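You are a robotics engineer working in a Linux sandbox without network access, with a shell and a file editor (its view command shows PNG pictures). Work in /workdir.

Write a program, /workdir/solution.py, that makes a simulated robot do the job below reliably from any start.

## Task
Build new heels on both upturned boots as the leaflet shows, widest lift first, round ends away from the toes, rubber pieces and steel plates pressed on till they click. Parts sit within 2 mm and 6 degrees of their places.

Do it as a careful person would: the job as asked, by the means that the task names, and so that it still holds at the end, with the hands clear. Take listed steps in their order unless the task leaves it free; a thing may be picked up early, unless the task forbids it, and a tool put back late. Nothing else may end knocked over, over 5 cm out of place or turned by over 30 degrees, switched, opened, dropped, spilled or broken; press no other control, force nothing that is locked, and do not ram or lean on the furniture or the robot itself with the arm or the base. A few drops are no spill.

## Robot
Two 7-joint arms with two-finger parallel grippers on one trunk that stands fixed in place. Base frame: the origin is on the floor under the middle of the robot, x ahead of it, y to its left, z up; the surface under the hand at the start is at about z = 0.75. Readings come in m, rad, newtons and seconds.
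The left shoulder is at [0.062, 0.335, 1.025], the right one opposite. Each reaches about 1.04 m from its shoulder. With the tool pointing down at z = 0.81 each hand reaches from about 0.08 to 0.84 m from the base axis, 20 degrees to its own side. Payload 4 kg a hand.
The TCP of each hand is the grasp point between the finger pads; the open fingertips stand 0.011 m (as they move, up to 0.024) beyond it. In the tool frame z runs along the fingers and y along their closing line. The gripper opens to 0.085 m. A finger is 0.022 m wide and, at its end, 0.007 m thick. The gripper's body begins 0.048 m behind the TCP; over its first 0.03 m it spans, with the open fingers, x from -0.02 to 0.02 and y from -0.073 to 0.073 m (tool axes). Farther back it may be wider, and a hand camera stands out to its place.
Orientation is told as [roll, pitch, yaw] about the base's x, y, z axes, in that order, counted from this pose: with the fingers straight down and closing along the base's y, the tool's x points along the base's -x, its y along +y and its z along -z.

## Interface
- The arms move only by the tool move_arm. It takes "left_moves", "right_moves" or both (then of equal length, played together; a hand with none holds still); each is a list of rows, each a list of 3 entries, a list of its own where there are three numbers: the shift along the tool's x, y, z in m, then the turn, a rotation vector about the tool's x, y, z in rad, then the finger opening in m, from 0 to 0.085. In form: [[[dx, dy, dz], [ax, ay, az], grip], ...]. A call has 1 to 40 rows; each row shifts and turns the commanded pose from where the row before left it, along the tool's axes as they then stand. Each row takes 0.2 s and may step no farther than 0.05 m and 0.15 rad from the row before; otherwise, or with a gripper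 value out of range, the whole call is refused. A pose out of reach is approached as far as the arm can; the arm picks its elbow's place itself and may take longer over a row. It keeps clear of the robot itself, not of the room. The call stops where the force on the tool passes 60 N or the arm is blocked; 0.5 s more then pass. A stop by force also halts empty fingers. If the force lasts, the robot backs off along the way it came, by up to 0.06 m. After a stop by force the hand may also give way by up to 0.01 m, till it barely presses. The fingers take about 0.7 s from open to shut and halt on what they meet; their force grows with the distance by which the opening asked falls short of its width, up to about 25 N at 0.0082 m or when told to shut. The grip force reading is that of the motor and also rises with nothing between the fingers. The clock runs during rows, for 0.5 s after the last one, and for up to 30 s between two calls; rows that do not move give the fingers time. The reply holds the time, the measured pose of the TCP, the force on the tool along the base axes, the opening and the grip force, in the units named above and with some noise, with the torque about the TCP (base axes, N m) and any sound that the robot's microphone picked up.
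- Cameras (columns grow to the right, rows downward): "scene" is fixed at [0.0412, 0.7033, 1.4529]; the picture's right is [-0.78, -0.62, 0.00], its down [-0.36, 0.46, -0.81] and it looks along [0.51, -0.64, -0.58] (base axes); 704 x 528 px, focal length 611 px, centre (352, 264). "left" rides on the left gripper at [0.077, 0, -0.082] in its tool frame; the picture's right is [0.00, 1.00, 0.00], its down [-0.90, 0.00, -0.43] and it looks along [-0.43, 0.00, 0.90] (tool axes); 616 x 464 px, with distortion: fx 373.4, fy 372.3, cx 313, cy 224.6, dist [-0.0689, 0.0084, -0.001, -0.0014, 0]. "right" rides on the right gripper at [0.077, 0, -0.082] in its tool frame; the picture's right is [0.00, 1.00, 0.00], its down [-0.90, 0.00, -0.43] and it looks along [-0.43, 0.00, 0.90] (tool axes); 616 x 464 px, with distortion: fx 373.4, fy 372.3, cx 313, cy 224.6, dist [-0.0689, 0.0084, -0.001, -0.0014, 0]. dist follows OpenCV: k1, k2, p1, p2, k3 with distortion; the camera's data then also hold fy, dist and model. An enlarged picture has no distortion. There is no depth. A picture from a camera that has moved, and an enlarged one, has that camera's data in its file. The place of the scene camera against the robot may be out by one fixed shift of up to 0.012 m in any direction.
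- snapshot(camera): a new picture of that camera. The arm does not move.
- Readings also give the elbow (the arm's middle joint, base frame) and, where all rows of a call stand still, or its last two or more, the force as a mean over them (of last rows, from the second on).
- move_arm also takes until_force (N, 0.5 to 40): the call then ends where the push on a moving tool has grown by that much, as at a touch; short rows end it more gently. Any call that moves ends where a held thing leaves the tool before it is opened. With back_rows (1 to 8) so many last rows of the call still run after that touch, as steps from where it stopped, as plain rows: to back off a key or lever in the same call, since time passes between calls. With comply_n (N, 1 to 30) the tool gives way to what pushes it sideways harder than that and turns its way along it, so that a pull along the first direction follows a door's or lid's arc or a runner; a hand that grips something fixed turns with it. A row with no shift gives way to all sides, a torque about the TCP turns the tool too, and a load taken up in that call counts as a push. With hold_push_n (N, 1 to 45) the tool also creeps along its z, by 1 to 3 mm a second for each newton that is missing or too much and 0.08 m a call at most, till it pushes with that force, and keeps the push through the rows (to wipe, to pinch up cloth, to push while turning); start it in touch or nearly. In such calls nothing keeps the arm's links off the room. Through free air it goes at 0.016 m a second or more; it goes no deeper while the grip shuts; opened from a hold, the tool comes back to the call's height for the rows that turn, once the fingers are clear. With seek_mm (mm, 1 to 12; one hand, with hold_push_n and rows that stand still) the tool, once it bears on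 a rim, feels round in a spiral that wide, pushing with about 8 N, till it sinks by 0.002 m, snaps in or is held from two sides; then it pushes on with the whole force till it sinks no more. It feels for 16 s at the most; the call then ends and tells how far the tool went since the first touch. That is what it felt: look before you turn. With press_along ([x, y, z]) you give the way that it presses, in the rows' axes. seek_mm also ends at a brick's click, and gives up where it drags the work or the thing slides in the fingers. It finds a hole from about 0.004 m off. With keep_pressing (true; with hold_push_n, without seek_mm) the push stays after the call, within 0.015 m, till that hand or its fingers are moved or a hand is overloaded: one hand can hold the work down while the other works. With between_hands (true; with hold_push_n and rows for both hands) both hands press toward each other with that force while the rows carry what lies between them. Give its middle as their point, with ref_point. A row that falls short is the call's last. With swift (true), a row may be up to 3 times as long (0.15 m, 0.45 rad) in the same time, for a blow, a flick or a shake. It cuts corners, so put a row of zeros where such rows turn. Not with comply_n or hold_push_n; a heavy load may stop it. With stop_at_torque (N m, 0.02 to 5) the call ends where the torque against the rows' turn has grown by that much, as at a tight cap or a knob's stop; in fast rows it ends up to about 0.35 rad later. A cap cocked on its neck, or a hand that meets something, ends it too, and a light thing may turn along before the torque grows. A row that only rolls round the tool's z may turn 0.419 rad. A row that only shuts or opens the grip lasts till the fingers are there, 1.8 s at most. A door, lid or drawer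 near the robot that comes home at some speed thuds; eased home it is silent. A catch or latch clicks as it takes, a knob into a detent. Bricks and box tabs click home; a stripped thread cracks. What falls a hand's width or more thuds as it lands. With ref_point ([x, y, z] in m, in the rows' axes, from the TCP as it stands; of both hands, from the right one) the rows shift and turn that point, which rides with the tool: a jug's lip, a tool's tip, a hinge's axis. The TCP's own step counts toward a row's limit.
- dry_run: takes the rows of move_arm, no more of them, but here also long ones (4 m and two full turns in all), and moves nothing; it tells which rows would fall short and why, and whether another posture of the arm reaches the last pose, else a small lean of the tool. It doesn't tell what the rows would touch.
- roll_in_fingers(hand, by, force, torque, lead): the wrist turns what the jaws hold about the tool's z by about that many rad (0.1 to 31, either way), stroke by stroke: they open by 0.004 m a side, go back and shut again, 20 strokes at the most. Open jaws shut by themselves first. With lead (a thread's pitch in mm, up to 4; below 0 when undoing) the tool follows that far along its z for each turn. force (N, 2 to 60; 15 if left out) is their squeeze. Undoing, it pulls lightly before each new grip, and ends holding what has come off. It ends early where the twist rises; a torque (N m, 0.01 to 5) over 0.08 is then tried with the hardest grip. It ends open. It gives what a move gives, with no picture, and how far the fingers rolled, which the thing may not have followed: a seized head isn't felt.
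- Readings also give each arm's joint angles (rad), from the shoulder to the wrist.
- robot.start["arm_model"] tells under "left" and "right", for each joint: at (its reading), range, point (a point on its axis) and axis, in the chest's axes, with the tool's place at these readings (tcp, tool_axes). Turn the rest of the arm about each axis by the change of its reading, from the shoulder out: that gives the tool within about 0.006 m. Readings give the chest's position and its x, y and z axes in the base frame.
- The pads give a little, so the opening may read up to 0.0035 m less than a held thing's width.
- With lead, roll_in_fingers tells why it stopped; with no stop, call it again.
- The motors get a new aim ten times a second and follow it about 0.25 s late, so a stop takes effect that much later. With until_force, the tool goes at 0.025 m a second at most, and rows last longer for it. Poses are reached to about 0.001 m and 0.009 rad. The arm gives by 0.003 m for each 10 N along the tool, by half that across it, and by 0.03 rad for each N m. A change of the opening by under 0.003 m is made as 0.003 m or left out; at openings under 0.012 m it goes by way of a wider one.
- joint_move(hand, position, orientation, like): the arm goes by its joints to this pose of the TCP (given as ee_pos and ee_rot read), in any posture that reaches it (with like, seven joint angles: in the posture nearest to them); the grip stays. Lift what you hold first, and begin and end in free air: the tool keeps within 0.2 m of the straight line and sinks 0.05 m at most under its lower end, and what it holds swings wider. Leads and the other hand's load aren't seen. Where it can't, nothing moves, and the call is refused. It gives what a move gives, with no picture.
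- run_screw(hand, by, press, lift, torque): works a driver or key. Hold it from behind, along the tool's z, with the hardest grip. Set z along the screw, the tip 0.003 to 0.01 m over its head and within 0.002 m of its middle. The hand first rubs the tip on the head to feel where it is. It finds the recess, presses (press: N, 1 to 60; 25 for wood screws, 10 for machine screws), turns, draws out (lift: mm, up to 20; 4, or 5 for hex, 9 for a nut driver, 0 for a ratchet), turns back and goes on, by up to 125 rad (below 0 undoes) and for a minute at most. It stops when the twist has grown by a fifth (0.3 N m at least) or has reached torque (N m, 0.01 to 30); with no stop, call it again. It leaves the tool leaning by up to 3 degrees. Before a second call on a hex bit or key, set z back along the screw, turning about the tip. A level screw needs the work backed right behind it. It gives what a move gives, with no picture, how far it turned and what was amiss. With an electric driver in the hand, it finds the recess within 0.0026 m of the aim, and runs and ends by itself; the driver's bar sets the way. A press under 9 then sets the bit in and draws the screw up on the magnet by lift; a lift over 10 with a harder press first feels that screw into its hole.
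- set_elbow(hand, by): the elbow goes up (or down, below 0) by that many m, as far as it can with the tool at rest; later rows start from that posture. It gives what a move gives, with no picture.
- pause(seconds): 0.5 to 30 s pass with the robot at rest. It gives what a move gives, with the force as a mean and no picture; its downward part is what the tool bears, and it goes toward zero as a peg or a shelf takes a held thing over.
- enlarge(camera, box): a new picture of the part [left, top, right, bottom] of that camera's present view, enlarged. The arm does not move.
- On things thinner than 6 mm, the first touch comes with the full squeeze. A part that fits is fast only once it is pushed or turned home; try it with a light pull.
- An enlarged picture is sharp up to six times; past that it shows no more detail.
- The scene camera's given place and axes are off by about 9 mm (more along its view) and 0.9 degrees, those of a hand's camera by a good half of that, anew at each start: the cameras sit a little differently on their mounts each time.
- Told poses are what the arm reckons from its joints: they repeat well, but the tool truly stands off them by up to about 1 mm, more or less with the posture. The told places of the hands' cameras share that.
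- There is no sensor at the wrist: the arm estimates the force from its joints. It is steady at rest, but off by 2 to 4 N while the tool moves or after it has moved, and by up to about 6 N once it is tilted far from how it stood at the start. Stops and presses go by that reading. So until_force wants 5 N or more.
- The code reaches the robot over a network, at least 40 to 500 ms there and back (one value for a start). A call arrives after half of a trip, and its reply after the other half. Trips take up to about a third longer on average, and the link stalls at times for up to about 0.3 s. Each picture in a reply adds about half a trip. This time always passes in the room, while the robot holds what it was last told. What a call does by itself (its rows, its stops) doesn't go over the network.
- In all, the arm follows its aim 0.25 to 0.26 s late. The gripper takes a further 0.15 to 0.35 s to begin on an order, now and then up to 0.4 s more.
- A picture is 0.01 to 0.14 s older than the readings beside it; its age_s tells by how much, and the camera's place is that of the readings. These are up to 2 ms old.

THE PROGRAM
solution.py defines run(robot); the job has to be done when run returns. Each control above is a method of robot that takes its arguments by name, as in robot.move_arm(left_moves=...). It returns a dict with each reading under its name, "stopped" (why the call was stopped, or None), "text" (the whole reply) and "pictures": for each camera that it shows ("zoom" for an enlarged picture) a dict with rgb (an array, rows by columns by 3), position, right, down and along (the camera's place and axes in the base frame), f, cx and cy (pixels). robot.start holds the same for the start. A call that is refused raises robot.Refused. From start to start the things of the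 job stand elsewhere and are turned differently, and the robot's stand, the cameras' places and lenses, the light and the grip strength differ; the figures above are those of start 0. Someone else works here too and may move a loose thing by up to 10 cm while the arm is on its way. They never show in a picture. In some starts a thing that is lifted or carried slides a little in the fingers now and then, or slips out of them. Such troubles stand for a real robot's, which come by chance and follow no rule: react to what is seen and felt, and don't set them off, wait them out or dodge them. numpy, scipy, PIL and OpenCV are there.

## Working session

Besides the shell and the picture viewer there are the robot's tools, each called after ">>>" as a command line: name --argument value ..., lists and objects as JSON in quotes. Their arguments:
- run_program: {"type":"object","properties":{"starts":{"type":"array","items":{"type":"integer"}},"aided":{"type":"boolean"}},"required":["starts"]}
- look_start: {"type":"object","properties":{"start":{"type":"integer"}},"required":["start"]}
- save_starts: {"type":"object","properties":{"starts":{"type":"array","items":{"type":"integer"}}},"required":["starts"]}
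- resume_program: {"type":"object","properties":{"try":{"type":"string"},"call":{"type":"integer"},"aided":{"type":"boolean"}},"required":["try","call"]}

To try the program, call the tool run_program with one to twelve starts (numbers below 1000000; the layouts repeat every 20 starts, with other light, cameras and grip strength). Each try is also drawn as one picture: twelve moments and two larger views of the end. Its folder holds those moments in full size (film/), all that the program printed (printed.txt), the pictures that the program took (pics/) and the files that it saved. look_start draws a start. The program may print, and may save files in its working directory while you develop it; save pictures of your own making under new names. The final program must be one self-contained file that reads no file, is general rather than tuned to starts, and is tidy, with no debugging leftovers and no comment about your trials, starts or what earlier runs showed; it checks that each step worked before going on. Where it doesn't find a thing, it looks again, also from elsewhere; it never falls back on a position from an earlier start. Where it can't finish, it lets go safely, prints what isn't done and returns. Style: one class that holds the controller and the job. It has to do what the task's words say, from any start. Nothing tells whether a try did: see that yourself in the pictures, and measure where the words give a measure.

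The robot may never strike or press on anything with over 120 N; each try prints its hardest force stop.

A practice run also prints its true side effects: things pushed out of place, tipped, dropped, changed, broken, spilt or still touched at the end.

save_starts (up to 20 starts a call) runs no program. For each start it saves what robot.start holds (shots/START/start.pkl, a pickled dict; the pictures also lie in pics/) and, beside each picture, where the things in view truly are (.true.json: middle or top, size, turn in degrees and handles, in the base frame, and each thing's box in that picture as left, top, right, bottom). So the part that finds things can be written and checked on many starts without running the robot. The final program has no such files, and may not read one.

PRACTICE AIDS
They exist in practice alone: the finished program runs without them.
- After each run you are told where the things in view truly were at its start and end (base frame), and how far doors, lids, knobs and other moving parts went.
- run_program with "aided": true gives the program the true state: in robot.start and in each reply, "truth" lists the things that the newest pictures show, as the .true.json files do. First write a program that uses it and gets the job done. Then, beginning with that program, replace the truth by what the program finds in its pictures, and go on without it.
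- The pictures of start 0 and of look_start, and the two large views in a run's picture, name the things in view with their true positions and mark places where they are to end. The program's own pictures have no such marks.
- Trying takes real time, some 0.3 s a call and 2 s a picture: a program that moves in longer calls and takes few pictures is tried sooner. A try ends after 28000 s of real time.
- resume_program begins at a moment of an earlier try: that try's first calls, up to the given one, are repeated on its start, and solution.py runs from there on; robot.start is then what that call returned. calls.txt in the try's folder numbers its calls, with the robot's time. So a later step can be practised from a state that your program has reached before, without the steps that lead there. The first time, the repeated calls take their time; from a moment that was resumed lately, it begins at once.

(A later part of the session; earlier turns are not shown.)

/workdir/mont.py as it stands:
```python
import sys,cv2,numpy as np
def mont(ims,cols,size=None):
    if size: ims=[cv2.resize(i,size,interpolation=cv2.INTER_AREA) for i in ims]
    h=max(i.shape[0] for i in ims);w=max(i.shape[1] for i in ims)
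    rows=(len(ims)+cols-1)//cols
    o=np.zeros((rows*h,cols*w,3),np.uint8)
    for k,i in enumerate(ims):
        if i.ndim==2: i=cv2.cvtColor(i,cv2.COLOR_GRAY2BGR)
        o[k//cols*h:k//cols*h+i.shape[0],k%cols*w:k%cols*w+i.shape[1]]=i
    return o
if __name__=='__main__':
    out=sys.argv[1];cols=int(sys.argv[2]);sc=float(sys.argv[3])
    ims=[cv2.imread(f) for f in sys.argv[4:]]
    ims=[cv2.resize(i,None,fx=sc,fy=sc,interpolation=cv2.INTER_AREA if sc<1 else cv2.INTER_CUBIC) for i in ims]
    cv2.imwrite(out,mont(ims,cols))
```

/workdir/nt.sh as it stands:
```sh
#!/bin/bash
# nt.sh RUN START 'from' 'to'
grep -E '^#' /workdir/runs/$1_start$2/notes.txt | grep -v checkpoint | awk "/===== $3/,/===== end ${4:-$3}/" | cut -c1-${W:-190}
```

```bash
cd /workdir && sed -n 660,990p core.py
```

```text
        sightings, views = [], []

        def unpack(values):
            mount = self.mount[hand] @ frame(values[:3], values[3:6])
            return mount, [self.home[hand, p.name] @ frame(v[:3], (0, 0, v[3]))
                           for p, v in zip(pieces, values[6:].reshape(-1, 4))]

        def errors(values):
            mount, poses = unpack(values)
            return [self.misfit(match, poses[k], mount) * np.sqrt(match.weight) for k, match in sightings]

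        def enough():
            return len({id(match.view) for _, match in sightings}) >= 5 and len(sightings) >= 10

        values = np.zeros(6 + 4 * len(pieces))
        for yaw, tilt, distance in [(0, 0.4, 0.31), (0.25, -0.2, 0.34), (0.5, 0.2, 0.31), (1, -0.2, 0.34),
                                    (1, 0.35, 0.31), (0.75, 0.1, 0.33), (0.5, -0.2, 0.35), (0.2, 0.2, 0.33)]:
            self.travel(hand, self.viewpoint(hand, middle, distance, SIDE[hand] * yaw * np.pi, tilt))
            views.append(self.look(hand))
            for k, piece in enumerate(pieces):
                fits = self.find(views[-1], piece, self.home[hand, piece.name], 0.035, 0.35, strict=0.15, lean=0.02)
                sightings += [(k, fit.matches[0]) for fit in fits]
            while enough():
                values = least_squares(lambda v: np.concatenate(errors(v) + [10 * v]), values,
                                       loss="soft_l1", f_scale=0.5, x_scale=0.001).x
                spread = [np.sqrt(np.mean(error ** 2)) for error in errors(values)]
                if max(spread) < 0.7:
                    break
                sightings.pop(int(np.argmax(spread)))
            if enough():
                break
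        else:
            raise Trouble(f"the {hand} camera could not be calibrated")
        self.note("calibrated", hand, values[:6] * 1000, len(sightings), max(spread))
        self.mount[hand], poses = unpack(values)
        self.calibrated.add(hand)
        for piece, pose in zip(pieces, poses):
            self.home[hand, piece.name] = pose
        plate = self.home[hand, PLATE.name]
        plate = raised(plate, self.block_level(hand) + PLATE.thick - plate[2, 3])
        fits = [(fit.quality, self.laid_on(view, fit, plate))
                for view in views for fit in self.find(view, PLATE, plate, 0.035, 0.35)]
        self.home[hand, PLATE.name] = max(fits, key=lambda pair: pair[0])[1] if fits else plate
        self.place.update({key: pose for key, pose in self.home.items() if key[0] == hand})
        self.note("homes", *[self.home[hand, p.name] for p in LAYERS])

    def block_level(self, hand):
        """The height of the blocks that the parts lie on, as this hand's camera sees it."""
        return np.median([self.home[hand, piece.name][2, 3] - piece.thick for piece in LAYERS[:4]])

    def top(self, hand):
        """The uppermost finished layer of a heel and its height over the seat."""
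        layers = LAYERS[:self.done[hand]]
        return (layers or [SEAT])[-1], sum(layer.thick for layer in layers)

    def find_boots(self, hand):
        """Finds the two heels, side by side, from above; they stand between the two sets of parts."""
        middle = np.mean([self.home[side, name][:3, 3] for side in SIDE for name in SNAP_FITS], axis=0)
        for x, y, tilt in [(0, 0, 0.1), (-0.08, 0, 0.4), (0.06, 0, 0.2),
                           (0, 0.1, 0.2), (0, -0.1, 0.2), (-0.15, 0, 0.2)]:
            self.travel(hand, self.viewpoint(hand, (middle[0] + x, middle[1] + y, SEAT_LEVEL), 0.25, np.pi, tilt))
            view = self.look(hand)
            seats = [[raised(level(fit.pose), -height) for fit in self.scan(view, piece, SEAT_LEVEL + height)]
                     for piece, height in map(self.top, SIDE)]
            self.note("boots", *seats[0])
            for left, right in product(*seats):
                gap = between(left, right)
                abreast = abs(yaw_of(gap)) < 0.2 and abs(gap[0, 3]) < 0.03 and -0.2 < gap[1, 3] < -0.08
                if abreast and left[1, 3] > right[1, 3]:
                    self.seat = {"left": left, "right": right}
                    return
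        raise Trouble("the boots were not found")

    def goal(self, hand):
        """The place of the layer that this hand adds next."""
        return raised(self.seat[hand], self.top(hand)[1] + LAYERS[self.done[hand]].thick)

    def is_on_heel(self, hand, pose):
        """Whether the next layer, in this pose, seems to have its holes on the pegs or its pins in the holes."""
        piece = LAYERS[self.done[hand]]
        error = between(self.goal(hand) @ frame(piece.middle), pose @ frame(piece.middle))
        slack = 0.002 if piece is PLATE else 0.0
        return (np.linalg.norm(error[:2, 3]) < 0.003 + slack and abs(yaw_of(error)) < 0.1 and lean_of(error) < 0.25
                and -0.004 < error[2, 3] < self.entry(hand) - 0.001 + slack)

    def entry(self, hand):
        """How high over its place the next layer is when its holes meet the pegs or its pins the holes."""
        return PIN_LENGTH if LAYERS[self.done[hand]] is PLATE else PEG_HEIGHT - self.top(hand)[1]

    def rests(self, view, piece, guess):
        """The poses near a guess in which the piece would lie at rest: flat or, for the plate, tipped on its pins."""
        for tip in (0, *PLATE_TIPS) if piece is PLATE else (0,):
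            pose = tipped(piece, guess, tip)
            corners = apply(pose, list(product(*piece.box.T)))
            drop = corners[:, 2].min() - self.floor(view.hand, corners.mean(axis=0))
            for rest in [pose, raised(pose, -drop)][:1 + (drop < 0.03)]:
                yield rest
                yield from (tipped(piece, near, tip) for near in self.candidates(view, piece, rest, 0.02, 0.35, 1))

    def measure(self, hand, piece, guess):
        """Looks at a lying piece from close by, from two places if it is off its block; gives its pose or None."""
        target, width = self.grasp(hand, piece, guess)
        if target is None:
            return None
        self.grip[hand] = min(width + 0.02, OPEN)
        hover = target @ frame((0, 0, -0.06))
        self.travel(hand, hover)
        views = [self.look(hand)]
        fits = self.find(views[0], piece, tipped(piece, guess, 0), 0.03, 0.35, strict=-0.1)
        self.note("measured", hand, *fits)
        if fits and fits[0].quality > 0.8 and self.is_on_block(hand, piece, fits[0].pose):
            return self.laid_on(views[0], fits[0], self.home[hand, piece.name])
        asides = [hover @ frame(shift) for shift in [(-0.045, 0, 0), (0, 0.05, 0), (0, -0.05, 0), (-0.07, 0, -0.2)]]
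        self.travel(hand, max(asides, key=lambda pose: self.clearance(hand, piece, pose, self.grip[hand])))
        views.append(self.look(hand))
        return self.pose_in(views, piece, guess, [level(fit.pose) for fit in fits])

    def pose_in(self, views, piece, guess, starts):
        """The pose that both views agree on, or None; the piece is taken to lean on something only if it has to."""
        starts = [*starts, *self.rests(views[0], piece, guess)]
        fits = self.sound([self.fit(views, piece, pose, reach=0.003) for pose in starts], -0.05)
        fits.sort(key=lambda fit: 0.04 * lean_of(fit.pose) - fit.quality)
        self.note("joint", views[0].hand, *fits[:2])
        quality = fits[0].quality if fits else 0
        if quality < 0.85:
            freedom = {"lean": 0.15, "reach": 0.003}
            rough = self.find_leaning(views[0], piece, starts[0], 0.03, 0.35, LEANS[1:], strict=-0.1, **freedom)
            starts = [guess] + [fit.pose for fit in rough[:4]]
            leaning = self.sound([self.fit(views, piece, pose, **freedom) for pose in starts], -0.05)
            self.note("leaning", views[0].hand, *leaning[:2])
            if leaning and leaning[0].quality > quality + 0.08:
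                fits = leaning
        return fits[0].pose if fits and fits[0].likeness > 0.5 else None

    def is_on_block(self, hand, piece, pose):
        offset = apply(between(self.home[hand, piece.name], pose), piece.middle) - piece.middle
        return np.linalg.norm(offset[:2]) < 0.012 and abs(offset[2]) < 0.006 and lean_of(pose) < 0.08

    def sightings(self, view, piece, patches):
        """The poses in which the picture may show the lost piece, the likeliest first."""
        hand = view.hand
        other = next(side for side in SIDE if side != hand)
        freedom = {"lean": 0.2, "reach": 0.004}
        fits = [fit for patch in patches[:2] for fit in self.find_leaning(
            view, piece, frame(patch.mean(axis=0) - piece.middle), 0.03, np.pi, LEANS, **freedom)[:1]]
        for height in (MAT_LEVEL + 0.004, self.seat[hand][2, 3] + PEG_HEIGHT - 0.006):
            fits += self.scan(view, piece, height + piece.thick, **freedom)
        self.note("search", hand, *[p.mean(axis=0) * 1000 for p in patches], *fits)
        known, poses = [apply(self.place[other, piece.name], piece.middle)], []
        for fit in sorted(fits, key=lambda fit: -fit.quality * fit.likeness):
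            middle = apply(fit.pose, piece.middle)
            if middle[2] > BENCH + 0.08:
                plausible = self.gap(hand, piece, middle - (0, 0, 0.04)) < 0
            else:
                plausible = self.is_over(BOARD, middle) or fit.quality > 0.9
            if plausible and fit.likeness > 0.5 and np.linalg.norm((known - middle)[:, :2], axis=1).min() > 0.025:
                known.append(middle)
                poses.append(fit.pose)
        return poses

    def search(self, hand, piece, near, yaw):
        """Looks for a lost piece from above, ever farther from this point; gives its pose or None.

        What looks like the piece but can't be measured may stand on edge or lean, and is pushed into the open.
        """
        grid = [self.beside(hand, x, y, 0)[:2] for x, y in product((-0.12, 0.0, 0.14), (-0.06, 0.08, 0.2))]
        spots, pushed = [near] + sorted(grid, key=lambda spot: np.linalg.norm(spot - near)), []
        for _ in range(2 * len(spots)):
            if not spots:
                break
            spot = spots.pop(0)
            try:
                self.travel(hand, self.viewpoint(hand, (*spot, MAT_LEVEL), 0.36, yaw, 0.42))
                view = self.look(hand)
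                shapes = self.patches(view, piece)
                for guess in self.sightings(view, piece, shapes):
                    pose = self.measure(hand, piece, guess)
                    if pose is not None:
                        return pose
                    shapes.append(apply(guess, piece.points))
                for points in shapes:
                    middle = points.mean(axis=0)[:2]
                    if all(np.linalg.norm(middle - place) > 0.008 for place in pushed):
                        spots.insert(0, middle)
                        if np.linalg.norm(middle - spot) < 0.025:
                            pushed.append(middle)
                            self.push(hand, piece, points, (0.6 * piece.size.min(), 0.0015))
                        break
            except Trouble as trouble:
                print(f"Searching on: {trouble}.")
                self.note("SEARCH TROUBLE", trouble)
        return None

    def locate(self, hand, piece):
        """Brings the open hand over the piece and gives its pose, or None if a search all round doesn't find it."""
        last = self.place[hand, piece.name]
        pose = None if hand in self.lost else self.measure(hand, piece, last)
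        for yaw in (np.pi, np.pi + SIDE[hand] * np.pi / 2):
            if pose is None:
                pose = self.search(hand, piece, apply(last, piece.middle)[:2], yaw)
        if pose is not None:
            self.note("located", between(self.goal(hand), pose))
            self.place[hand, piece.name] = pose
            self.lost.discard(hand)
        return pose

    # Handling

    def hold(self, hand, piece, overhang, way=0):
        """The tool in a piece's frame, and the span, for one of four ways to take it; the first is for fitting."""
        outward = np.pi + SIDE[hand] * np.pi / 2
        middle = (piece.box[1, 0] if piece is PLATE else 0.011, 0, 0)
        across = [(middle, piece.size[1], yaw) for yaw in (np.pi, 0)]
        along = [(piece.middle, piece.size[0], yaw) for yaw in (outward, -outward)]
        point, width, yaw = (along + across if piece is PLATE else across + along)[way]
        height = self.tip(width) + self.extra[hand] - piece.thick - overhang
        return frame(np.add(point, (0, 0, height)), (0, 0, yaw)) @ TOOL_DOWN, width

    def fingertips(self, hand, point, yaw, lean, width):
        """The tool pose, leaning about its closing line, that has the lower edge of the fingertips at this point."""
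        edge = np.array([-np.clip(lean / 0.6, -1, 1) * 0.011, 0, self.tip(width) + self.extra[hand]])
        return frame(point, (0, 0, yaw)) @ TOOL_DOWN @ frame(turn=(0, lean, 0)) @ frame(-edge)

    def pinch(self, hand, piece, pose, way, lean, overhang):
        """The tool pose that takes the lying piece with level fingertips, the span, and how far the piece slopes."""
        tool, width = self.hold(hand, piece, overhang, way)
        tool = pose @ tool
        x, y, slope = tool[:3, 1] * (1, 1, np.sign(tool[2, 1]))
        point = apply(tool, (0, 0, self.tip(width) + self.extra[hand])) - (0, 0, slope * width / 2)
        point[2] = max(point[2], self.floor(hand, point))
        width = width * np.hypot(x, y) + piece.thick * slope
        return self.fingertips(hand, point, np.arctan2(-x, y), lean, width), width, slope

    def grasp(self, hand, piece, pose):
        """The tool pose that takes the lying piece and keeps off all else, and the span that it grips, or None."""
        overhang = piece.overhang if self.is_on_block(hand, piece, pose) else -0.0005
        options = []
        for lean, way in product((0, 0.3, -0.3, 0.6, -0.6), np.roll(range(4), -self.misses)):
            tool, width, slope = self.pinch(hand, piece, pose, way, lean, overhang)
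            room = self.clearance(hand, piece, tool, min(width + 0.02, OPEN))
            if room > -0.001 and slope < (0.15 if piece is PLATE else 0.4):
                options.append((round(0.01 * max(slope - 0.25, 0) + 0.005 * abs(lean) - room, 3), tool, width))
        for cost, tool, width in sorted(options, key=lambda option: option[0]):
            if self.reaches(hand, tool):
                self.note("grasp", cost, tool @ TOOL_DOWN)
                return tool, width
        self.note("no grasp", len(options))
        return None, None

    def push(self, hand, piece, points, heights):
        """Shoves the piece that covers these points toward the free mat, with shut fingers at these heights."""
        middle = points.mean(axis=0)
        if middle[2] > BENCH + 0.08 or not self.is_over(BOARD, middle):
            raise Trouble(f"the {hand} {piece.name} lies where it can't be pushed")
        floor = self.floor(hand, middle)
        outline = np.c_[points[:, :2], np.full(len(points), floor + 0.004)]
        free = self.beside(hand, FREE_LANE, 0, middle[2])
        ways = []
        for angle in np.arange(16) * np.pi / 8:
            way = 0.055 * np.array([np.cos(angle), np.sin(angle), 0])
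            extent = ((middle - points) @ way).max() / np.linalg.norm(way)
            room = np.mean([min(self.gap(hand, piece, outline + share * way), 0.01) for share in (0.3, 0.6, 1)])
            if self.is_over(BOARD, middle + way, 0.03):
                start = np.r_[middle[:2], floor] - way / np.linalg.norm(way) * (extent + 0.016)
                ways.append((0.3 * extent + 0.1 * np.linalg.norm(middle + way - free) - 2 * room, angle, start, way))
        self.grip[hand] = 0.0
        for height in heights:
            for (_, angle, start, way), lean, quarter in product(sorted(ways), (0, 0.3, -0.3, 0.6, -0.6), range(4)):
                tool = self.fingertips(hand, start + (0, 0, height), angle + quarter * np.pi / 2, lean, 0)
                poses = [tool, frame(way) @ tool, raised(tool, 0.05)]
                if all(self.clearance(hand, piece, pose, 0) > 0 for pose in poses) and self.reaches(hand, tool):
                    self.note("push", middle * 1000, way * 1000, tool @ TOOL_DOWN)
                    self.travel(hand, poses[2])
                    self.move(hand, tool, step=0.01, until_force=8)
                    self.note("down", between(tool, self.tool(hand)), self.state["stopped"])
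                    self.move(hand, frame(way) @ self.tool(hand), step=0.005, until_force=12)
                    self.note("pushed", between(tool, self.tool(hand)), self.state["stopped"])
                    back = frame(-0.1 * way) @ self.tool(hand)
                    self.move(hand, back, back @ frame((0, 0, -0.04)))
                    break

    def pick(self, hand, piece):
        """Takes the piece that the hand has just located, and tells whether it lay face down."""
        pose = self.place[hand, piece.name]
        target, width = self.grasp(hand, piece, pose)
        if target is None or self.misses > 2 and not self.is_on_block(hand, piece, pose):
            self.misses = 0
            self.lost.add(hand)
            self.push(hand, piece, apply(pose, piece.points), (0.0015,))
            raise Trouble(f"the {hand} {piece.name} had to be pushed into the open")
        self.grip[hand] = min(width + 0.02, OPEN)
        self.misses += 1
        if np.linalg.norm(between(target, self.tool(hand))[:2, 3]) > 0.035:
            self.travel(hand, target @ frame((0, 0, -0.06)))
        self.go(hand, target @ frame((0, 0, -0.03)), rest=0)
        if self.move(hand, target, step=0.01, until_force=15):
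            short = -between(target, self.tool(hand))[2, 3]
            if short > 0.003:
                raise Trouble(f"something is in the way of the fingers at the {hand} {piece.name}")
            target = target @ frame((0, 0, -max(short, 0) - 0.002))
        self.settle(hand, target, [(0, 0, self.tip(width))], 0.001)
        view = self.look(hand)
        fits = self.find(view, piece, pose, 0.01, 0.1, strict=-0.1)
        seen = self.laid_on(view, fits[0], pose) if fits else None
        self.note("before grip", *fits, fits and between(pose, seen))
        if seen is None or np.linalg.norm(between(pose, seen)[:3, 3]) > 0.005:
            raise Trouble(f"the {hand} {piece.name} is no longer between the fingers")
        self.take(hand, piece, seen, width)
        if self.is_on_block(hand, piece, pose):
            self.check_held(hand, self.look(hand))
        return self.is_face_down(view, piece, seen)

    def take(self, hand, piece, pose, width):
        """Shuts the fingers on the piece, which lies between them in this pose, and lifts it."""
        self.set_grip(hand, 0)
        self.note("gripped", self.width(hand), width, between(self.tool(hand) @ TOOL_DOWN, pose))
        if not -0.007 < self.width(hand) - width < 0.004:
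            raise Trouble(f"the fingers did not close well on the {hand} {piece.name}")
        self.held[hand] = piece, between(self.tool(hand), pose)
        self.misses, self.clicked = 0, False
        self.go(hand, raised(self.tool(hand), 0.02) @ frame((0, 0, -0.01)), step=0.02)
        if self.width(hand) < 0.008:
            raise Trouble(f"the {hand} {piece.name} did not come along")

    def check_held(self, hand, view):
        """Measures how the piece now lies in the fingers and tells how far it has slid; it may also have swung."""
        piece, pose = self.held[hand]
        closing = pose[1, :3]
        fits = self.find_leaning(view, as_held(piece, view.width), view.tool @ pose, 0.012, 0.1,
                                 [swing * closing for swing in (0, 0.15, -0.15, 0.3, -0.3, 0.5, -0.5)],
                                 strict=-0.05, in_hand=True, lean=0.04 + 0.16 * abs(closing[:2]), reach=0.003)
```

```bash
cd /workdir && cat devtail.py x_drop2.py lg.py sh.py st.py
```

```text
import pickle as _pk
def _fmt(t):
    if isinstance(t, SimpleNamespace) and hasattr(t, 'quality'):
        return '%s q%.2f s%.2f c%.2f %s' % (t.piece.name, t.quality, t.seen, t.likeness, _fmt(t.pose))
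    if isinstance(t, np.ndarray) and t.shape == (4, 4):
        return '<%.1f %.1f %.1f | %.1f %.1f %.1f>' % (*(t[:3, 3] * 1000), *np.degrees(Rotation.from_matrix(t[:3, :3]).as_euler('xyz')))
    if isinstance(t, (np.ndarray, list)) and len(t) and not isinstance(t[0], str):
        return '[' + ' '.join('%.2f' % x for x in np.ravel(t)) + ']'
    if isinstance(t, float): return '%.4f' % t
    return str(t)[:300]
class _Log:
    def __init__(s, robot):
        s._r = robot; s.start = robot.start; s.Refused = robot.Refused; s.n = 0
        s.f = open('log.pkl', 'wb'); _pk.dump(('start', {}, dict(robot.start)), s.f)
    def __getattr__(s, k):
        def call(**a):
            r = getattr(s._r, k)(**a); s.n += 1
            _pk.dump((k, a, dict(r)), s.f); s.f.flush()
            return r
        return call
class Dev(Cobbler):
    def note(self, *things):
        print('#%d' % self.robot.n, *[_fmt(t) for t in things], file=_out, flush=True)
    def locate(self, hand, piece, *a, **k):
        self.checkpoint()
        return super().locate(hand, piece, *a, **k)
    def checkpoint(self):
        _pk.dump({k: v for k, v in vars(self).items() if k not in ('robot', 'state')}, open('ck%d.pkl' % self.robot.n, 'wb'))
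        self.note('checkpoint')
RESUME = None
def run(robot):
    global _out
    _out = open('notes.txt', 'w')
    if RESUME:
        import glob
        folder = '/workdir/runs/' + RESUME[0]
        start = _pk.load(open(folder + '/log.pkl', 'rb'))[2]
        now = robot.start
        robot.start = start
        log = _Log(robot); log.n = RESUME[1]
        c = Dev(log)
        vars(c).update(_pk.load(open(folder + '/ck%d.pkl' % RESUME[1], 'rb')))
        c.state = log.pause(seconds=0.5)
        return c.build()
    Dev(_Log(robot)).run()
import os
START = int(os.getcwd().split('start')[-1].split('_')[0])
rng = np.random.default_rng(START)
TRUE = {'wide lift': 'wide heel', 'medium lift': 'medium heel', 'narrow lift': 'narrow heel', 'rubber piece': 'rubber top', 'steel plate': 'steel heel'}
class Drop(Dev):
    """test only: lets a piece go on its way to the heel, once for each piece named in PLAN"""
    spot = None
    def note(self, *things):
        super().note(*things)
    def call(self, control, **a):
        r = super().call(control, **a)
        if control == 'snapshot' and 'truth' in r and getattr(self, 'watch', None):
            hand, piece = self.watch
            for t in r['truth']:
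                if t['name'].startswith(TRUE[piece.name]) and (t['centre'][1] - (self.seat['left'][1, 3] + self.seat['right'][1, 3]) / 2) * SIDE[hand] > -0.03:
                    now = (np.round(1000 * (np.array(t['centre']) - np.r_[self.seat[hand][:2, 3], MAT_LEVEL]) * (1, SIDE[hand], 1)).tolist(), round(t['yaw']), round(t['tilt']))
                    if now != getattr(self, 'last', None): self.note('   TRUTH', hand, piece.name, str(now))
                    self.last = now
        return r
    def send(self, hand, steps, **options):
        if self.spot is None:
            return super().send(hand, steps, **options)
        if len(steps) <= self.spot:
            self.spot -= len(steps)
            return super().send(hand, steps, **options)
        k = self.spot; self.spot = None
        steps = steps[:k + 3]
        rows = [[step[:3, 3].tolist(), turn_of(step).tolist(), float(self.grip[hand]) if i < k else min(self.width(hand) + 0.012, OPEN)] for i, step in enumerate(steps + [np.eye(4)] * 4)]
        self.call("move_arm", **{hand + "_moves": rows})
        self.note('DROPPED at row', k, len(steps), between(self.seat[hand], self.tool(hand)))
        self.set_grip(hand, 0)
        self.watch = hand, self.held[hand][0]
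        raise Trouble('dropped')
    def carry(self, hand, piece, target):
        key = hand, piece.name
        self.dropped = getattr(self, 'dropped', ())
        if START >= 5000 and key not in self.dropped and (piece.name in SNAP_FITS or rng.uniform() < 0.4):
            self.spot = int(rng.integers(0, 13))
        self.dropped += (key,)
        super().carry(hand, piece, target)
        self.spot = None
    def add_layer(self, hand, piece):
        self.watch = None
        self.note('=====', hand, piece.name)
        super().add_layer(hand, piece)
        self.note('===== end', hand, piece.name, self.done[hand])
def run(robot):
    global _out
    _out = open('notes.txt', 'w')
    if RESUME:
        folder = '/workdir/runs/' + RESUME[0]
        robot.start = _pk.load(open(folder + '/log.pkl', 'rb'))[2]
        log = _Log(robot); log.n = RESUME[1]
        c = Drop(log)
        vars(c).update(_pk.load(open(folder + '/ck%d.pkl' % RESUME[1], 'rb')))
        c.state = log.pause(seconds=0.5)
        return c.build()
    Drop(_Log(robot)).run()
import pickle,glob,cv2,numpy as np,sys
from mont import mont
def folder(run):
    a,_,b=str(run).partition('.')
    return glob.glob(f'runs/{int(a):03d}_start{b or "*"}')[0]
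def load(run):
    d=folder(run); f=open(d+'/log.pkl','rb'); L=[]
    while True:
        try: L.append(pickle.load(f))
        except Exception: break
    import re
    m=re.search(r'^RESUME=\("(\d+)_start(\d+)",(\d+)\)',open(d+'/solution.py').read(),re.M)
    if m: L=load(m[1]+'.'+m[2])[:int(m[3])+1]+L[1:]
    return L
def pics(L): return [(i,list(r['pictures'].values())[0]) for i,(k,a,r) in enumerate(L) if k in('snapshot','enlarge')]
if __name__=='__main__':
    L=load(sys.argv[1]); P=pics(L)
    if sys.argv[2].startswith('-'): P=P[int(sys.argv[2]):]
    elif ':' in sys.argv[2]: a,b=map(int,sys.argv[2].split(':')); P=[p for p in P if a<=p[0]<=b]
    else: P=[p for p in P if str(p[0]) in sys.argv[2].split(',')]
    sc=float(sys.argv[3]) if len(sys.argv)>3 else .75
    ims=[]
    for i,p in P:
        im=cv2.resize(cv2.cvtColor(p['rgb'],cv2.COLOR_RGB2BGR),None,fx=sc,fy=sc,interpolation=cv2.INTER_AREA if sc<1 else cv2.INTER_CUBIC); cv2.putText(im,str(i),(5,20),0,.6,(0,255,255),2); ims.append(im)
    cv2.imwrite('v/a.jpg',mont(ims,min(len(ims),max(1,int(1900/616/sc)))))
import sys,numpy as np
from lg import load
L=load(sys.argv[1]); a,b=map(int,sys.argv[2].split(':')); h=sys.argv[3] if len(sys.argv)>3 else 'left'
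for i in range(a,min(b+1,len(L))):
    k,ar,r=L[i]
    if 'left_ee_pos' not in r: print(i,k,ar); continue
    rows=ar.get('left_moves') or ar.get('right_moves') or []
    o={x:y for x,y in ar.items() if 'moves' not in x}
    print(i,k,[x[0] for x in ar if 'moves' in x],len(rows),o,'t%.1f'%r['time_s'],np.round(np.array(r[h+'_ee_pos'])*1000,1),np.round(np.degrees(r[h+'_ee_rot']),1),'w%.4f'%r[h+'_width'],'F',r[h+'_contact_force'],'J',np.round(r[h+'_joint angles'],2),r.get('stopped'),r.get('heard'))
    if len(sys.argv)>4: print('    ',r['text'][:int(sys.argv[4])].replace('\n',' | '))
import sys,glob,re,numpy as np
b=int(sys.argv[1])
for d in sorted(glob.glob(f'runs/{b:03d}_start*'),key=lambda d:int(d.split('start')[1])):
    T=open(d+'/notes.txt').read().split('\n')
    def vals(key,k=3): return [np.array(re.search(r'<(.*?)\|',l)[1].split(),float) for l in T if re.match(r'#\d+ '+key+' ',l)]
    print(d.split('_')[1],'unw',sum('unwinding' in l for l in T),'seek',sum(' sought' in l for l in T),'trouble',sum('TROUBLE' in l for l in T),'leaning',sum(' leaning ' in l for l in T),
      'felt',[round(float(l.split()[2])*1000,1) for l in T if ' felt ' in l],'low',[float(v[2]) for v in vals('lowered')],'press',[float(v[2]) for v in vals('pressed')])
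    print('     on heel',[v.tolist() for v in vals('located') if abs(v[2])<30][-2:],'minq',min([float(re.search(r' q([\d.]+)',l)[1]) for l in T if re.match(r'#\d+ joint \w+ \w',l)]),min([float(re.search(r' q([\d.]+)',l)[1]) for l in T if re.match(r'#\d+ held \w+ \w',l)]),min([float(re.search(r' q([\d.]+)',l)[1]) for l in T if re.match(r'#\d+ below \w+ \w',l)]),min([float(re.search(r' q([\d.]+)',l)[1]) for l in T if re.match(r'#\d+ before grip \w',l)]))
```

```bash
cd /workdir && W=170 ./nt.sh 019 5001 'left steel' | head -90
```

```text
#527 ===== left steel plate
#527 grasp -0.0020 <646.9 248.6 791.6 | 0.0 0.0 -89.9>
#530 measured left steel plate q0.96 s1.00 c0.94 <660.6 249.5 774.3 | 0.0 -0.0 0.4>
#530 located <94.5 169.3 -180.7 | 0.0 0.0 -0.1>
#530 grasp -0.0020 <645.7 248.6 791.6 | 0.0 0.0 -89.6>
#534 before grip steel plate q0.96 s1.00 c0.82 <660.5 249.1 773.5 | -0.0 -0.0 0.7> <-0.1 -0.3 0.0 | 0.0 0.0 0.4>
#535 gripped 0.0185 0.0187 <0.5 14.3 -19.5 | 0.0 0.1 90.4>
#538 held left steel plate q0.93 s1.00 c0.67 <660.8 248.5 801.7 | -2.7 -0.2 1.0> <0.5 14.3 -19.5 | 0.0 0.1 90.6> 0.0006
#538 pins [1.05 0.62]
#539 DROPPED at row 4 7 <-105.2 104.2 -101.5 | -179.9 -0.2 90.0>
#540 TROUBLE dropped
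#546    TRUTH left steel plate ([-102.0, 163.0, 4.0], -93, 32)
#546 search left [468.29 242.43 765.00] steel plate q0.94 s1.00 c0.97 <480.4 242.3 760.4 | -2.6 -10.1 -2.4> steel plate q0.75 s1.00 c0.97 <480.3 241.3 765.4 | -4.6 -9.2 -
#547 grasp -0.0010 <474.4 242.4 780.6 | 0.0 17.2 177.1>
#550 measured left steel plate q0.94 s1.00 c0.97 <480.3 242.0 762.5 | -0.0 0.0 -2.7>
#553 joint left steel plate q0.96 s1.00 c0.97 <479.8 242.5 760.0 | 0.1 32.1 -2.6> steel plate q0.96 s1.00 c0.97 <479.8 242.5 760.0 | 0.1 32.1 -2.6>
#553 located <-86.5 164.5 -193.3 | 0.1 32.1 -3.0>
#554 grasp 0.0010 <470.2 243.0 783.8 | 0.0 34.4 177.3>
#556 TROUBLE something is in the way of the fingers at the left steel plate
#559 grasp 0.0010 <470.2 243.0 783.8 | 0.0 34.4 177.3>
#560 unwinding left [-1.17 0.45 -1.95 2.04 -2.15 -0.97 2.01] [0.23 0.30 0.00 1.60 0.00 1.20 -0.57]
#561 unwound left [0.62 -0.12 0.26 2.07 0.34 0.64 -0.52] None
#562 TROUBLE the left hand did not reach its aim
#565 grasp 0.0010 <470.2 243.0 783.8 | 0.0 34.4 177.3>
#566 unwinding left [-1.24 0.49 -2.10 2.10 1.01 1.04 -1.21] [0.23 0.30 0.00 1.60 0.00 1.20 -0.56]
#567 unwound left [0.73 -0.20 0.30 2.13 0.45 0.68 -0.65] None
#568 TROUBLE the left hand did not reach its aim
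#571 grasp 0.0010 <470.2 243.0 783.8 | 0.0 34.4 177.3>
#572 unwinding left [-1.25 0.48 -2.10 2.10 0.99 1.03 -1.19] [0.24 0.30 0.00 1.60 0.00 1.20 -0.56]
#573 unwound left [0.73 -0.20 0.30 2.13 0.43 0.68 -0.63] None
#574 TROUBLE the left hand did not reach its aim
#577 grasp 0.0010 <470.2 243.0 783.8 | 0.0 34.4 177.3>
#578 unwinding left [-1.28 0.46 -2.10 2.10 0.97 1.00 -1.17] [0.24 0.30 0.00 1.60 0.00 1.20 -0.56]
#579 unwound left [0.58 -0.19 0.17 2.12 0.38 0.67 -0.59] None
#582 measured left
#583 unwinding left [-0.90 0.76 -2.15 2.09 1.21 1.43 -1.43] [0.24 0.30 0.00 1.60 0.00 1.20 -0.55]
#584 unwound left [0.70 -0.19 0.28 2.12 0.41 0.68 -0.62] None
#585 TROUBLE the left hand did not reach its aim
#588 grasp 0.0010 <470.2 243.0 783.8 | 0.0 34.4 177.3>
#589 TROUBLE the left hand did not reach its aim
#592 grasp 0.0010 <470.2 243.0 783.8 | 0.0 34.4 177.3>
#593 unwinding left [-0.44 -0.22 -0.62 2.10 -0.06 0.63 -0.13] [0.24 0.30 0.00 1.60 0.00 1.20 -0.56]
#594 unwound left [0.59 -0.19 0.18 2.13 0.38 0.67 -0.60] None
#595 TROUBLE the left hand did not reach its aim
#598 grasp 0.0010 <470.2 243.0 783.8 | 0.0 34.4 177.3>
#599 unwinding left [-0.90 0.75 -2.15 2.10 1.21 1.43 -1.44] [0.24 0.30 0.00 1.60 0.00 1.20 -0.56]
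#600 unwound left [0.72 -0.19 0.29 2.13 0.43 0.68 -0.65] None
#601 TROUBLE the left hand did not reach its aim
#604 grasp 0.0010 <470.2 243.0 783.8 | 0.0 34.4 177.3>
#605 unwinding left [-1.23 0.49 -2.10 2.10 1.00 1.04 -1.21] [0.24 0.30 0.00 1.60 0.00 1.20 -0.56]
#606 unwound left [0.60 -0.19 0.19 2.13 0.38 0.67 -0.59] None
#607 TROUBLE the left hand did not reach its aim
#610 grasp 0.0010 <470.2 243.0 783.8 | 0.0 34.4 177.3>
#611 unwinding left [-0.90 0.76 -2.15 2.09 1.21 1.44 -1.43] [0.24 0.30 0.00 1.60 0.00 1.20 -0.56]
#612 unwound left [0.70 -0.19 0.27 2.12 0.43 0.68 -0.64] None
#613 TROUBLE the left hand did not reach its aim
#616 grasp 0.0010 <470.2 243.0 783.8 | 0.0 34.4 177.3>
#617 unwinding left [-1.28 0.47 -2.10 2.10 0.98 1.00 -1.17] [0.24 0.30 0.00 1.60 0.00 1.20 -0.56]
#618 unwound left [0.75 -0.20 0.31 2.13 0.44 0.68 -0.64] None
#619 TROUBLE the left hand did not reach its aim
#622 grasp 0.0010 <470.2 243.0 783.8 | 0.0 34.4 177.3>
#623 unwinding left [-1.27 0.47 -2.10 2.10 0.99 1.01 -1.19] [0.24 0.30 0.00 1.60 0.00 1.20 -0.56]
#624 unwound left [0.61 -0.19 0.20 2.13 0.38 0.67 -0.58] None
#625 TROUBLE the left hand did not reach its aim
#628 grasp 0.0010 <470.2 243.0 783.8 | 0.0 34.4 177.3>
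#629 unwinding left [-0.90 0.76 -2.15 2.10 1.21 1.44 -1.44] [0.24 0.30 0.00 1.60 0.00 1.20 -0.56]
#630 unwound left [0.72 -0.20 0.30 2.12 0.42 0.68 -0.62] None
#633 measured left
#634 unwinding left [-0.90 0.76 -2.15 2.09 1.20 1.44 -1.44] [0.24 0.30 0.00 1.60 0.00 1.20 -0.56]
#635 unwound left [0.61 -0.18 0.20 2.12 0.38 0.68 -0.59] None
#636 TROUBLE the left hand did not reach its aim
#639 grasp 0.0010 <470.2 243.0 783.8 | 0.0 34.4 177.3>
#640 TROUBLE the left hand did not reach its aim
#643 grasp 0.0010 <470.2 243.0 783.8 | 0.0 34.4 177.3>
#644 TROUBLE the left hand did not reach its aim
#647 grasp 0.0010 <470.2 243.0 783.8 | 0.0 34.4 177.3>
#648 unwinding left [-1.28 0.46 -2.10 2.10 0.97 1.00 -1.17] [0.24 0.30 0.00 1.60 0.00 1.20 -0.55]
#649 unwound left [0.73 -0.20 0.30 2.13 0.43 0.68 -0.64] None
#650 TROUBLE the left hand did not reach its aim
#653 grasp 0.0010 <470.2 243.0 783.8 | 0.0 34.4 177.3>
#654 unwinding left [-0.91 0.76 -2.15 2.09 1.20 1.43 -1.43] [0.24 0.30 0.00 1.60 0.00 1.20 -0.55]
#655 unwound left [0.72 -0.20 0.29 2.12 0.42 0.68 -0.62] None
#656 TROUBLE the left hand did not reach its aim
#659 grasp 0.0010 <470.2 243.0 783.8 | 0.0 34.4 177.3>
#660 unwinding left [-1.26 0.47 -2.10 2.10 0.99 1.01 -1.18] [0.24 0.30 0.00 1.60 0.00 1.20 -0.56]
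#661 unwound left [0.73 -0.20 0.29 2.13 0.44 0.67 -0.65] None
#662 TROUBLE the left hand did not reach its aim
#665 grasp 0.0010 <470.2 243.0 783.8 | 0.0 34.4 177.3>
#666 unwinding left [-1.24 0.49 -2.10 2.10 1.00 1.05 -1.20] [0.24 0.30 0.00 1.60 0.00 1.20 -0.56]
#667 unwound left [0.57 -0.19 0.16 2.13 0.38 0.67 -0.59] None
```

```bash
cd /workdir && W=170 ./nt.sh 019 5002 'right rubber' | head -90
```

```text
#518 ===== right rubber piece
#518 grasp -0.0020 <456.7 -165.6 788.0 | 0.0 0.0 -179.5>
#521 measured right rubber piece q1.00 s1.00 c1.00 <445.2 -165.1 777.8 | -0.0 -0.0 0.5>
#521 located <-23.0 -218.1 -172.5 | 0.0 0.0 0.0>
#521 grasp -0.0020 <455.9 -165.0 788.0 | 0.0 0.0 -179.5>
#526 before grip rubber piece q1.00 s1.00 c1.00 <445.5 -165.0 778.4 | -0.0 -0.0 0.5> <-0.4 0.1 0.0 | 0.0 0.0 0.0>
#527 gripped 0.0477 0.0520 <11.8 0.3 -10.9 | -0.1 0.0 -180.0>
#530 held right rubber piece q0.96 s1.00 c0.99 <444.1 -163.9 808.1 | 0.7 0.6 0.0> <11.8 -0.7 -9.9 | 0.6 0.6 179.5> 0.0024
#530 tread 0.18120146
#532 DROPPED at row 3 6 <-82.6 -49.1 74.3 | 180.0 -0.1 -0.1>
#533 TROUBLE dropped
#539    TRUTH right rubber piece ([-112.0, 95.0, 11.0], 90, 164)
#539 search right [360.02 -39.34 765.00] rubber piece q0.94 s0.81 c1.00 <350.5 -43.9 772.6 | -6.4 1.5 0.4> rubber piece q0.93 s0.81 c1.00 <350.5 -43.8 773.5 | -7.2 0.2 0.
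#539 grasp -0.0020 <354.1 -44.7 781.8 | 0.0 0.0 90.4>
#542 measured right
#545 joint right rubber piece q0.57 s1.00 c0.94 <350.9 -43.8 775.4 | -0.0 -0.0 1.6> rubber piece q0.56 s1.00 c0.94 <350.8 -43.8 775.4 | 0.0 -0.0 1.3>
#545 leaning right rubber piece q0.98 s1.00 c0.94 <350.8 -42.7 775.7 | -16.6 0.2 0.8> rubber piece q0.98 s1.00 c0.94 <350.8 -42.8 775.7 | -16.5 0.3 0.8>
#545 located <-116.1 -95.0 -174.0 | -16.6 0.2 0.3>
#545 grasp -0.0020 <354.6 -44.8 785.9 | 0.0 0.0 90.8>
#550 before grip rubber piece q0.95 s1.00 c0.86 <350.2 -42.6 775.1 | -16.6 0.2 0.7> <-0.6 -0.3 0.0 | 0.0 0.0 -0.0>
#551 gripped 0.0552 0.0605 <0.9 4.4 -10.7 | -16.6 0.5 -90.2>
#552 tread 0.0068056583
#569 put back <-0.6 0.6 1.4 | 0.2 0.2 -0.0> <449.5 -169.0 788.6 | -0.4 -16.8 90.7>
#571 grasp -0.0020 <456.7 -165.6 788.0 | 0.0 0.0 -179.5>
#574    TRUTH right rubber piece ([-15.0, 216.0, 14.0], 90, 180)
#574 measured right rubber piece q1.00 s1.00 c0.99 <445.7 -163.5 777.6 | -0.0 -0.0 0.5>
#574 located <-22.3 -216.5 -172.5 | 0.0 0.0 -0.0>
#574 grasp -0.0020 <456.5 -163.4 788.0 | 0.0 0.0 -179.5>
#579 before grip rubber piece q1.00 s1.00 c0.99 <445.8 -163.3 778.4 | -0.1 -0.0 0.4> <-0.7 0.1 0.0 | 0.0 0.0 -0.0>
#580 gripped 0.0471 0.0520 <12.1 0.5 -10.8 | -0.1 0.0 -179.7>
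#583    TRUTH right rubber piece ([-17.0, 216.0, 44.0], 90, 179)
#583 held right rubber piece q0.95 s1.00 c1.00 <444.4 -162.8 808.5 | 0.1 -0.7 0.5> <12.1 -0.6 -9.3 | -0.0 -0.7 -179.6> 0.0031
#583 tread -0.0047585964
#587 put back <-0.7 0.5 1.2 | 0.1 -0.3 0.1> <449.4 -173.3 787.7 | -0.1 -0.4 90.2>
#589 grasp -0.0020 <449.5 -172.9 788.0 | 0.0 0.0 90.5>
#592    TRUTH right rubber piece ([-16.0, 217.0, 14.0], 0, 180)
#592 measured right rubber piece q1.00 s1.00 c1.00 <449.2 -161.0 777.2 | -0.0 0.0 -89.3>
#595 gripped 0.0471 0.0520 <-4.7 -0.5 -19.4 | 0.1 -63.2 -0.2>
#597 unwinding right [-1.12 1.00 -1.53 1.81 -0.08 0.95 1.42] [0.36 0.30 0.00 1.60 0.00 1.20 1.10]
#598 unwound right [-0.73 0.48 -0.56 1.82 -0.85 1.33 2.18] None
#599 TROUBLE the right hand did not reach its aim
#615 put back <4.5 3.9 22.9 | 1.0 -1.2 -0.1> <466.7 -176.9 805.1 | 2.2 62.0 -43.4>
#619 grasp -0.0020 <454.6 -170.8 788.0 | 0.0 0.0 134.7>
#622    TRUTH right rubber piece ([-10.0, 218.0, 14.0], 45, 180)
#622 measured right rubber piece q1.00 s1.00 c0.99 <452.7 -162.9 777.5 | 0.0 -0.0 -44.9>
#622 located <-15.2 -215.8 -172.5 | 0.0 0.0 -45.3>
#622 grasp -0.0020 <460.4 -170.5 788.0 | 0.0 0.0 135.1>
#626 before grip rubber piece q1.00 s1.00 c0.99 <452.8 -162.8 778.4 | -0.0 -0.0 -44.9> <-0.8 0.1 0.0 | 0.0 0.0 0.0>
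#627 gripped 0.0477 0.0520 <12.0 -0.7 -13.1 | 0.0 0.0 179.6>
#630    TRUTH right rubber piece ([-10.0, 217.0, 42.0], 46, 180)
#630 held right rubber piece q0.95 s1.00 c0.99 <452.7 -161.3 806.5 | -0.1 -0.4 -43.8> <11.6 -0.5 -11.4 | -0.1 -0.4 -179.3> 0.0010
#630 tread 0.011026382
#634 put back <0.1 0.1 1.3 | 0.1 -0.3 0.1> <449.0 -173.6 789.9 | -0.1 -0.1 89.9>
#636 grasp -0.0020 <449.5 -172.9 788.0 | 0.0 0.0 90.5>
#637 unwinding right [1.24 0.51 1.40 1.51 -0.50 1.54 -1.43] [0.39 0.30 0.00 1.60 0.00 1.20 -2.02]
#638 unwound right [0.44 0.26 0.09 1.48 -0.03 1.40 -1.92] None
#641    TRUTH right rubber piece ([-16.0, 218.0, 14.0], 0, 180)
#641 measured right rubber piece q1.00 s1.00 c1.00 <449.5 -162.1 777.3 | -0.0 -0.0 -89.4>
#644 gripped 0.0471 0.0520 <-5.5 -0.2 -20.2 | 0.1 -63.1 -0.1>
#646 unwinding right [-1.10 1.19 -1.72 1.81 0.22 0.96 1.13] [0.35 0.30 0.00 1.60 0.00 1.20 1.09]
#647 unwound right [-0.73 0.49 -0.56 1.82 -0.84 1.33 2.17] None
#648 TROUBLE the right hand did not reach its aim
#663 put back <5.2 3.4 24.4 | 0.8 -1.1 -0.1> <467.3 -178.7 806.2 | 1.5 62.0 -44.0>
#667 grasp -0.0020 <454.6 -170.8 788.0 | 0.0 0.0 134.7>
#670    TRUTH right rubber piece ([-9.0, 220.0, 14.0], 44, 180)
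#670 measured right rubber piece q1.00 s1.00 c1.00 <453.7 -163.9 777.8 | 0.0 -0.0 -45.1>
#670 located <-14.4 -216.8 -172.5 | 0.0 0.0 -45.5>
#670 grasp -0.0020 <461.2 -171.5 788.0 | 0.0 0.0 134.9>
#674 before grip rubber piece q0.99 s1.00 c0.97 <453.6 -164.0 778.2 | -0.0 0.0 -45.0> <-0.5 -0.1 0.0 | 0.0 0.0 0.0>
#675 gripped 0.0471 0.0520 <11.8 -0.9 -12.7 | 0.0 -0.1 179.7>
#678    TRUTH right rubber piece ([-9.0, 218.0, 43.0], 45, 178)
#678 held right rubber piece q0.93 s1.00 c0.94 <453.4 -162.9 807.2 | 0.9 0.8 -44.2> <11.2 -0.5 -10.6 | 0.7 0.8 -179.4> 0.0019
#678 tread 0.015850544
#684 put back <0.5 -0.0 1.5 | -0.0 -0.1 0.1> <449.1 -173.4 789.5 | 0.7 0.9 90.1>
#686 grasp -0.0020 <449.5 -172.9 788.0 | 0.0 0.0 90.5>
#687 unwinding right [1.21 0.49 1.33 1.48 -0.46 1.55 -1.46] [0.39 0.30 0.00 1.60 0.00 1.20 -2.02]
#688 unwound right [0.38 0.28 0.01 1.45 -0.00 1.43 -1.94] None
#691    TRUTH right rubber piece ([-16.0, 218.0, 14.0], 0, 180)
#691 measured right rubber piece q0.99 s1.00 c1.00 <449.3 -162.3 777.5 | -0.0 -0.0 -89.3>
#694 gripped 0.0477 0.0520 <-6.1 -0.4 -19.2 | 0.2 -63.1 -0.4>
#696 unwinding right [-1.09 1.22 -1.76 1.80 0.27 0.97 1.08] [0.35 0.30 0.00 1.60 0.00 1.20 1.09]
#697 unwound right [-0.73 0.49 -0.56 1.82 -0.85 1.32 2.17] None
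#698 TROUBLE the right hand did not reach its aim
#714 put back <5.9 5.9 23.6 | 1.4 -1.5 -0.0> <469.4 -176.8 804.6 | 3.1 61.6 -42.4>
#718 grasp -0.0020 <454.6 -170.8 788.0 | 0.0 0.0 134.7>
#721    TRUTH right rubber piece ([-9.0, 218.0, 14.0], 45, 180)
#721 measured right rubber piece q1.00 s1.00 c1.00 <454.1 -162.2 777.6 | -0.0 -0.0 -44.9>
#721 located <-13.8 -215.1 -172.5 | 0.0 0.0 -45.4>
#721 grasp -0.0020 <461.8 -169.9 788.0 | 0.0 0.0 135.1>
#725 before grip rubber piece q1.00 s1.00 c1.00 <454.2 -162.3 778.5 | -0.0 -0.0 -44.9> <-0.8 -0.1 0.0 | 0.0 0.0 0.1>
```

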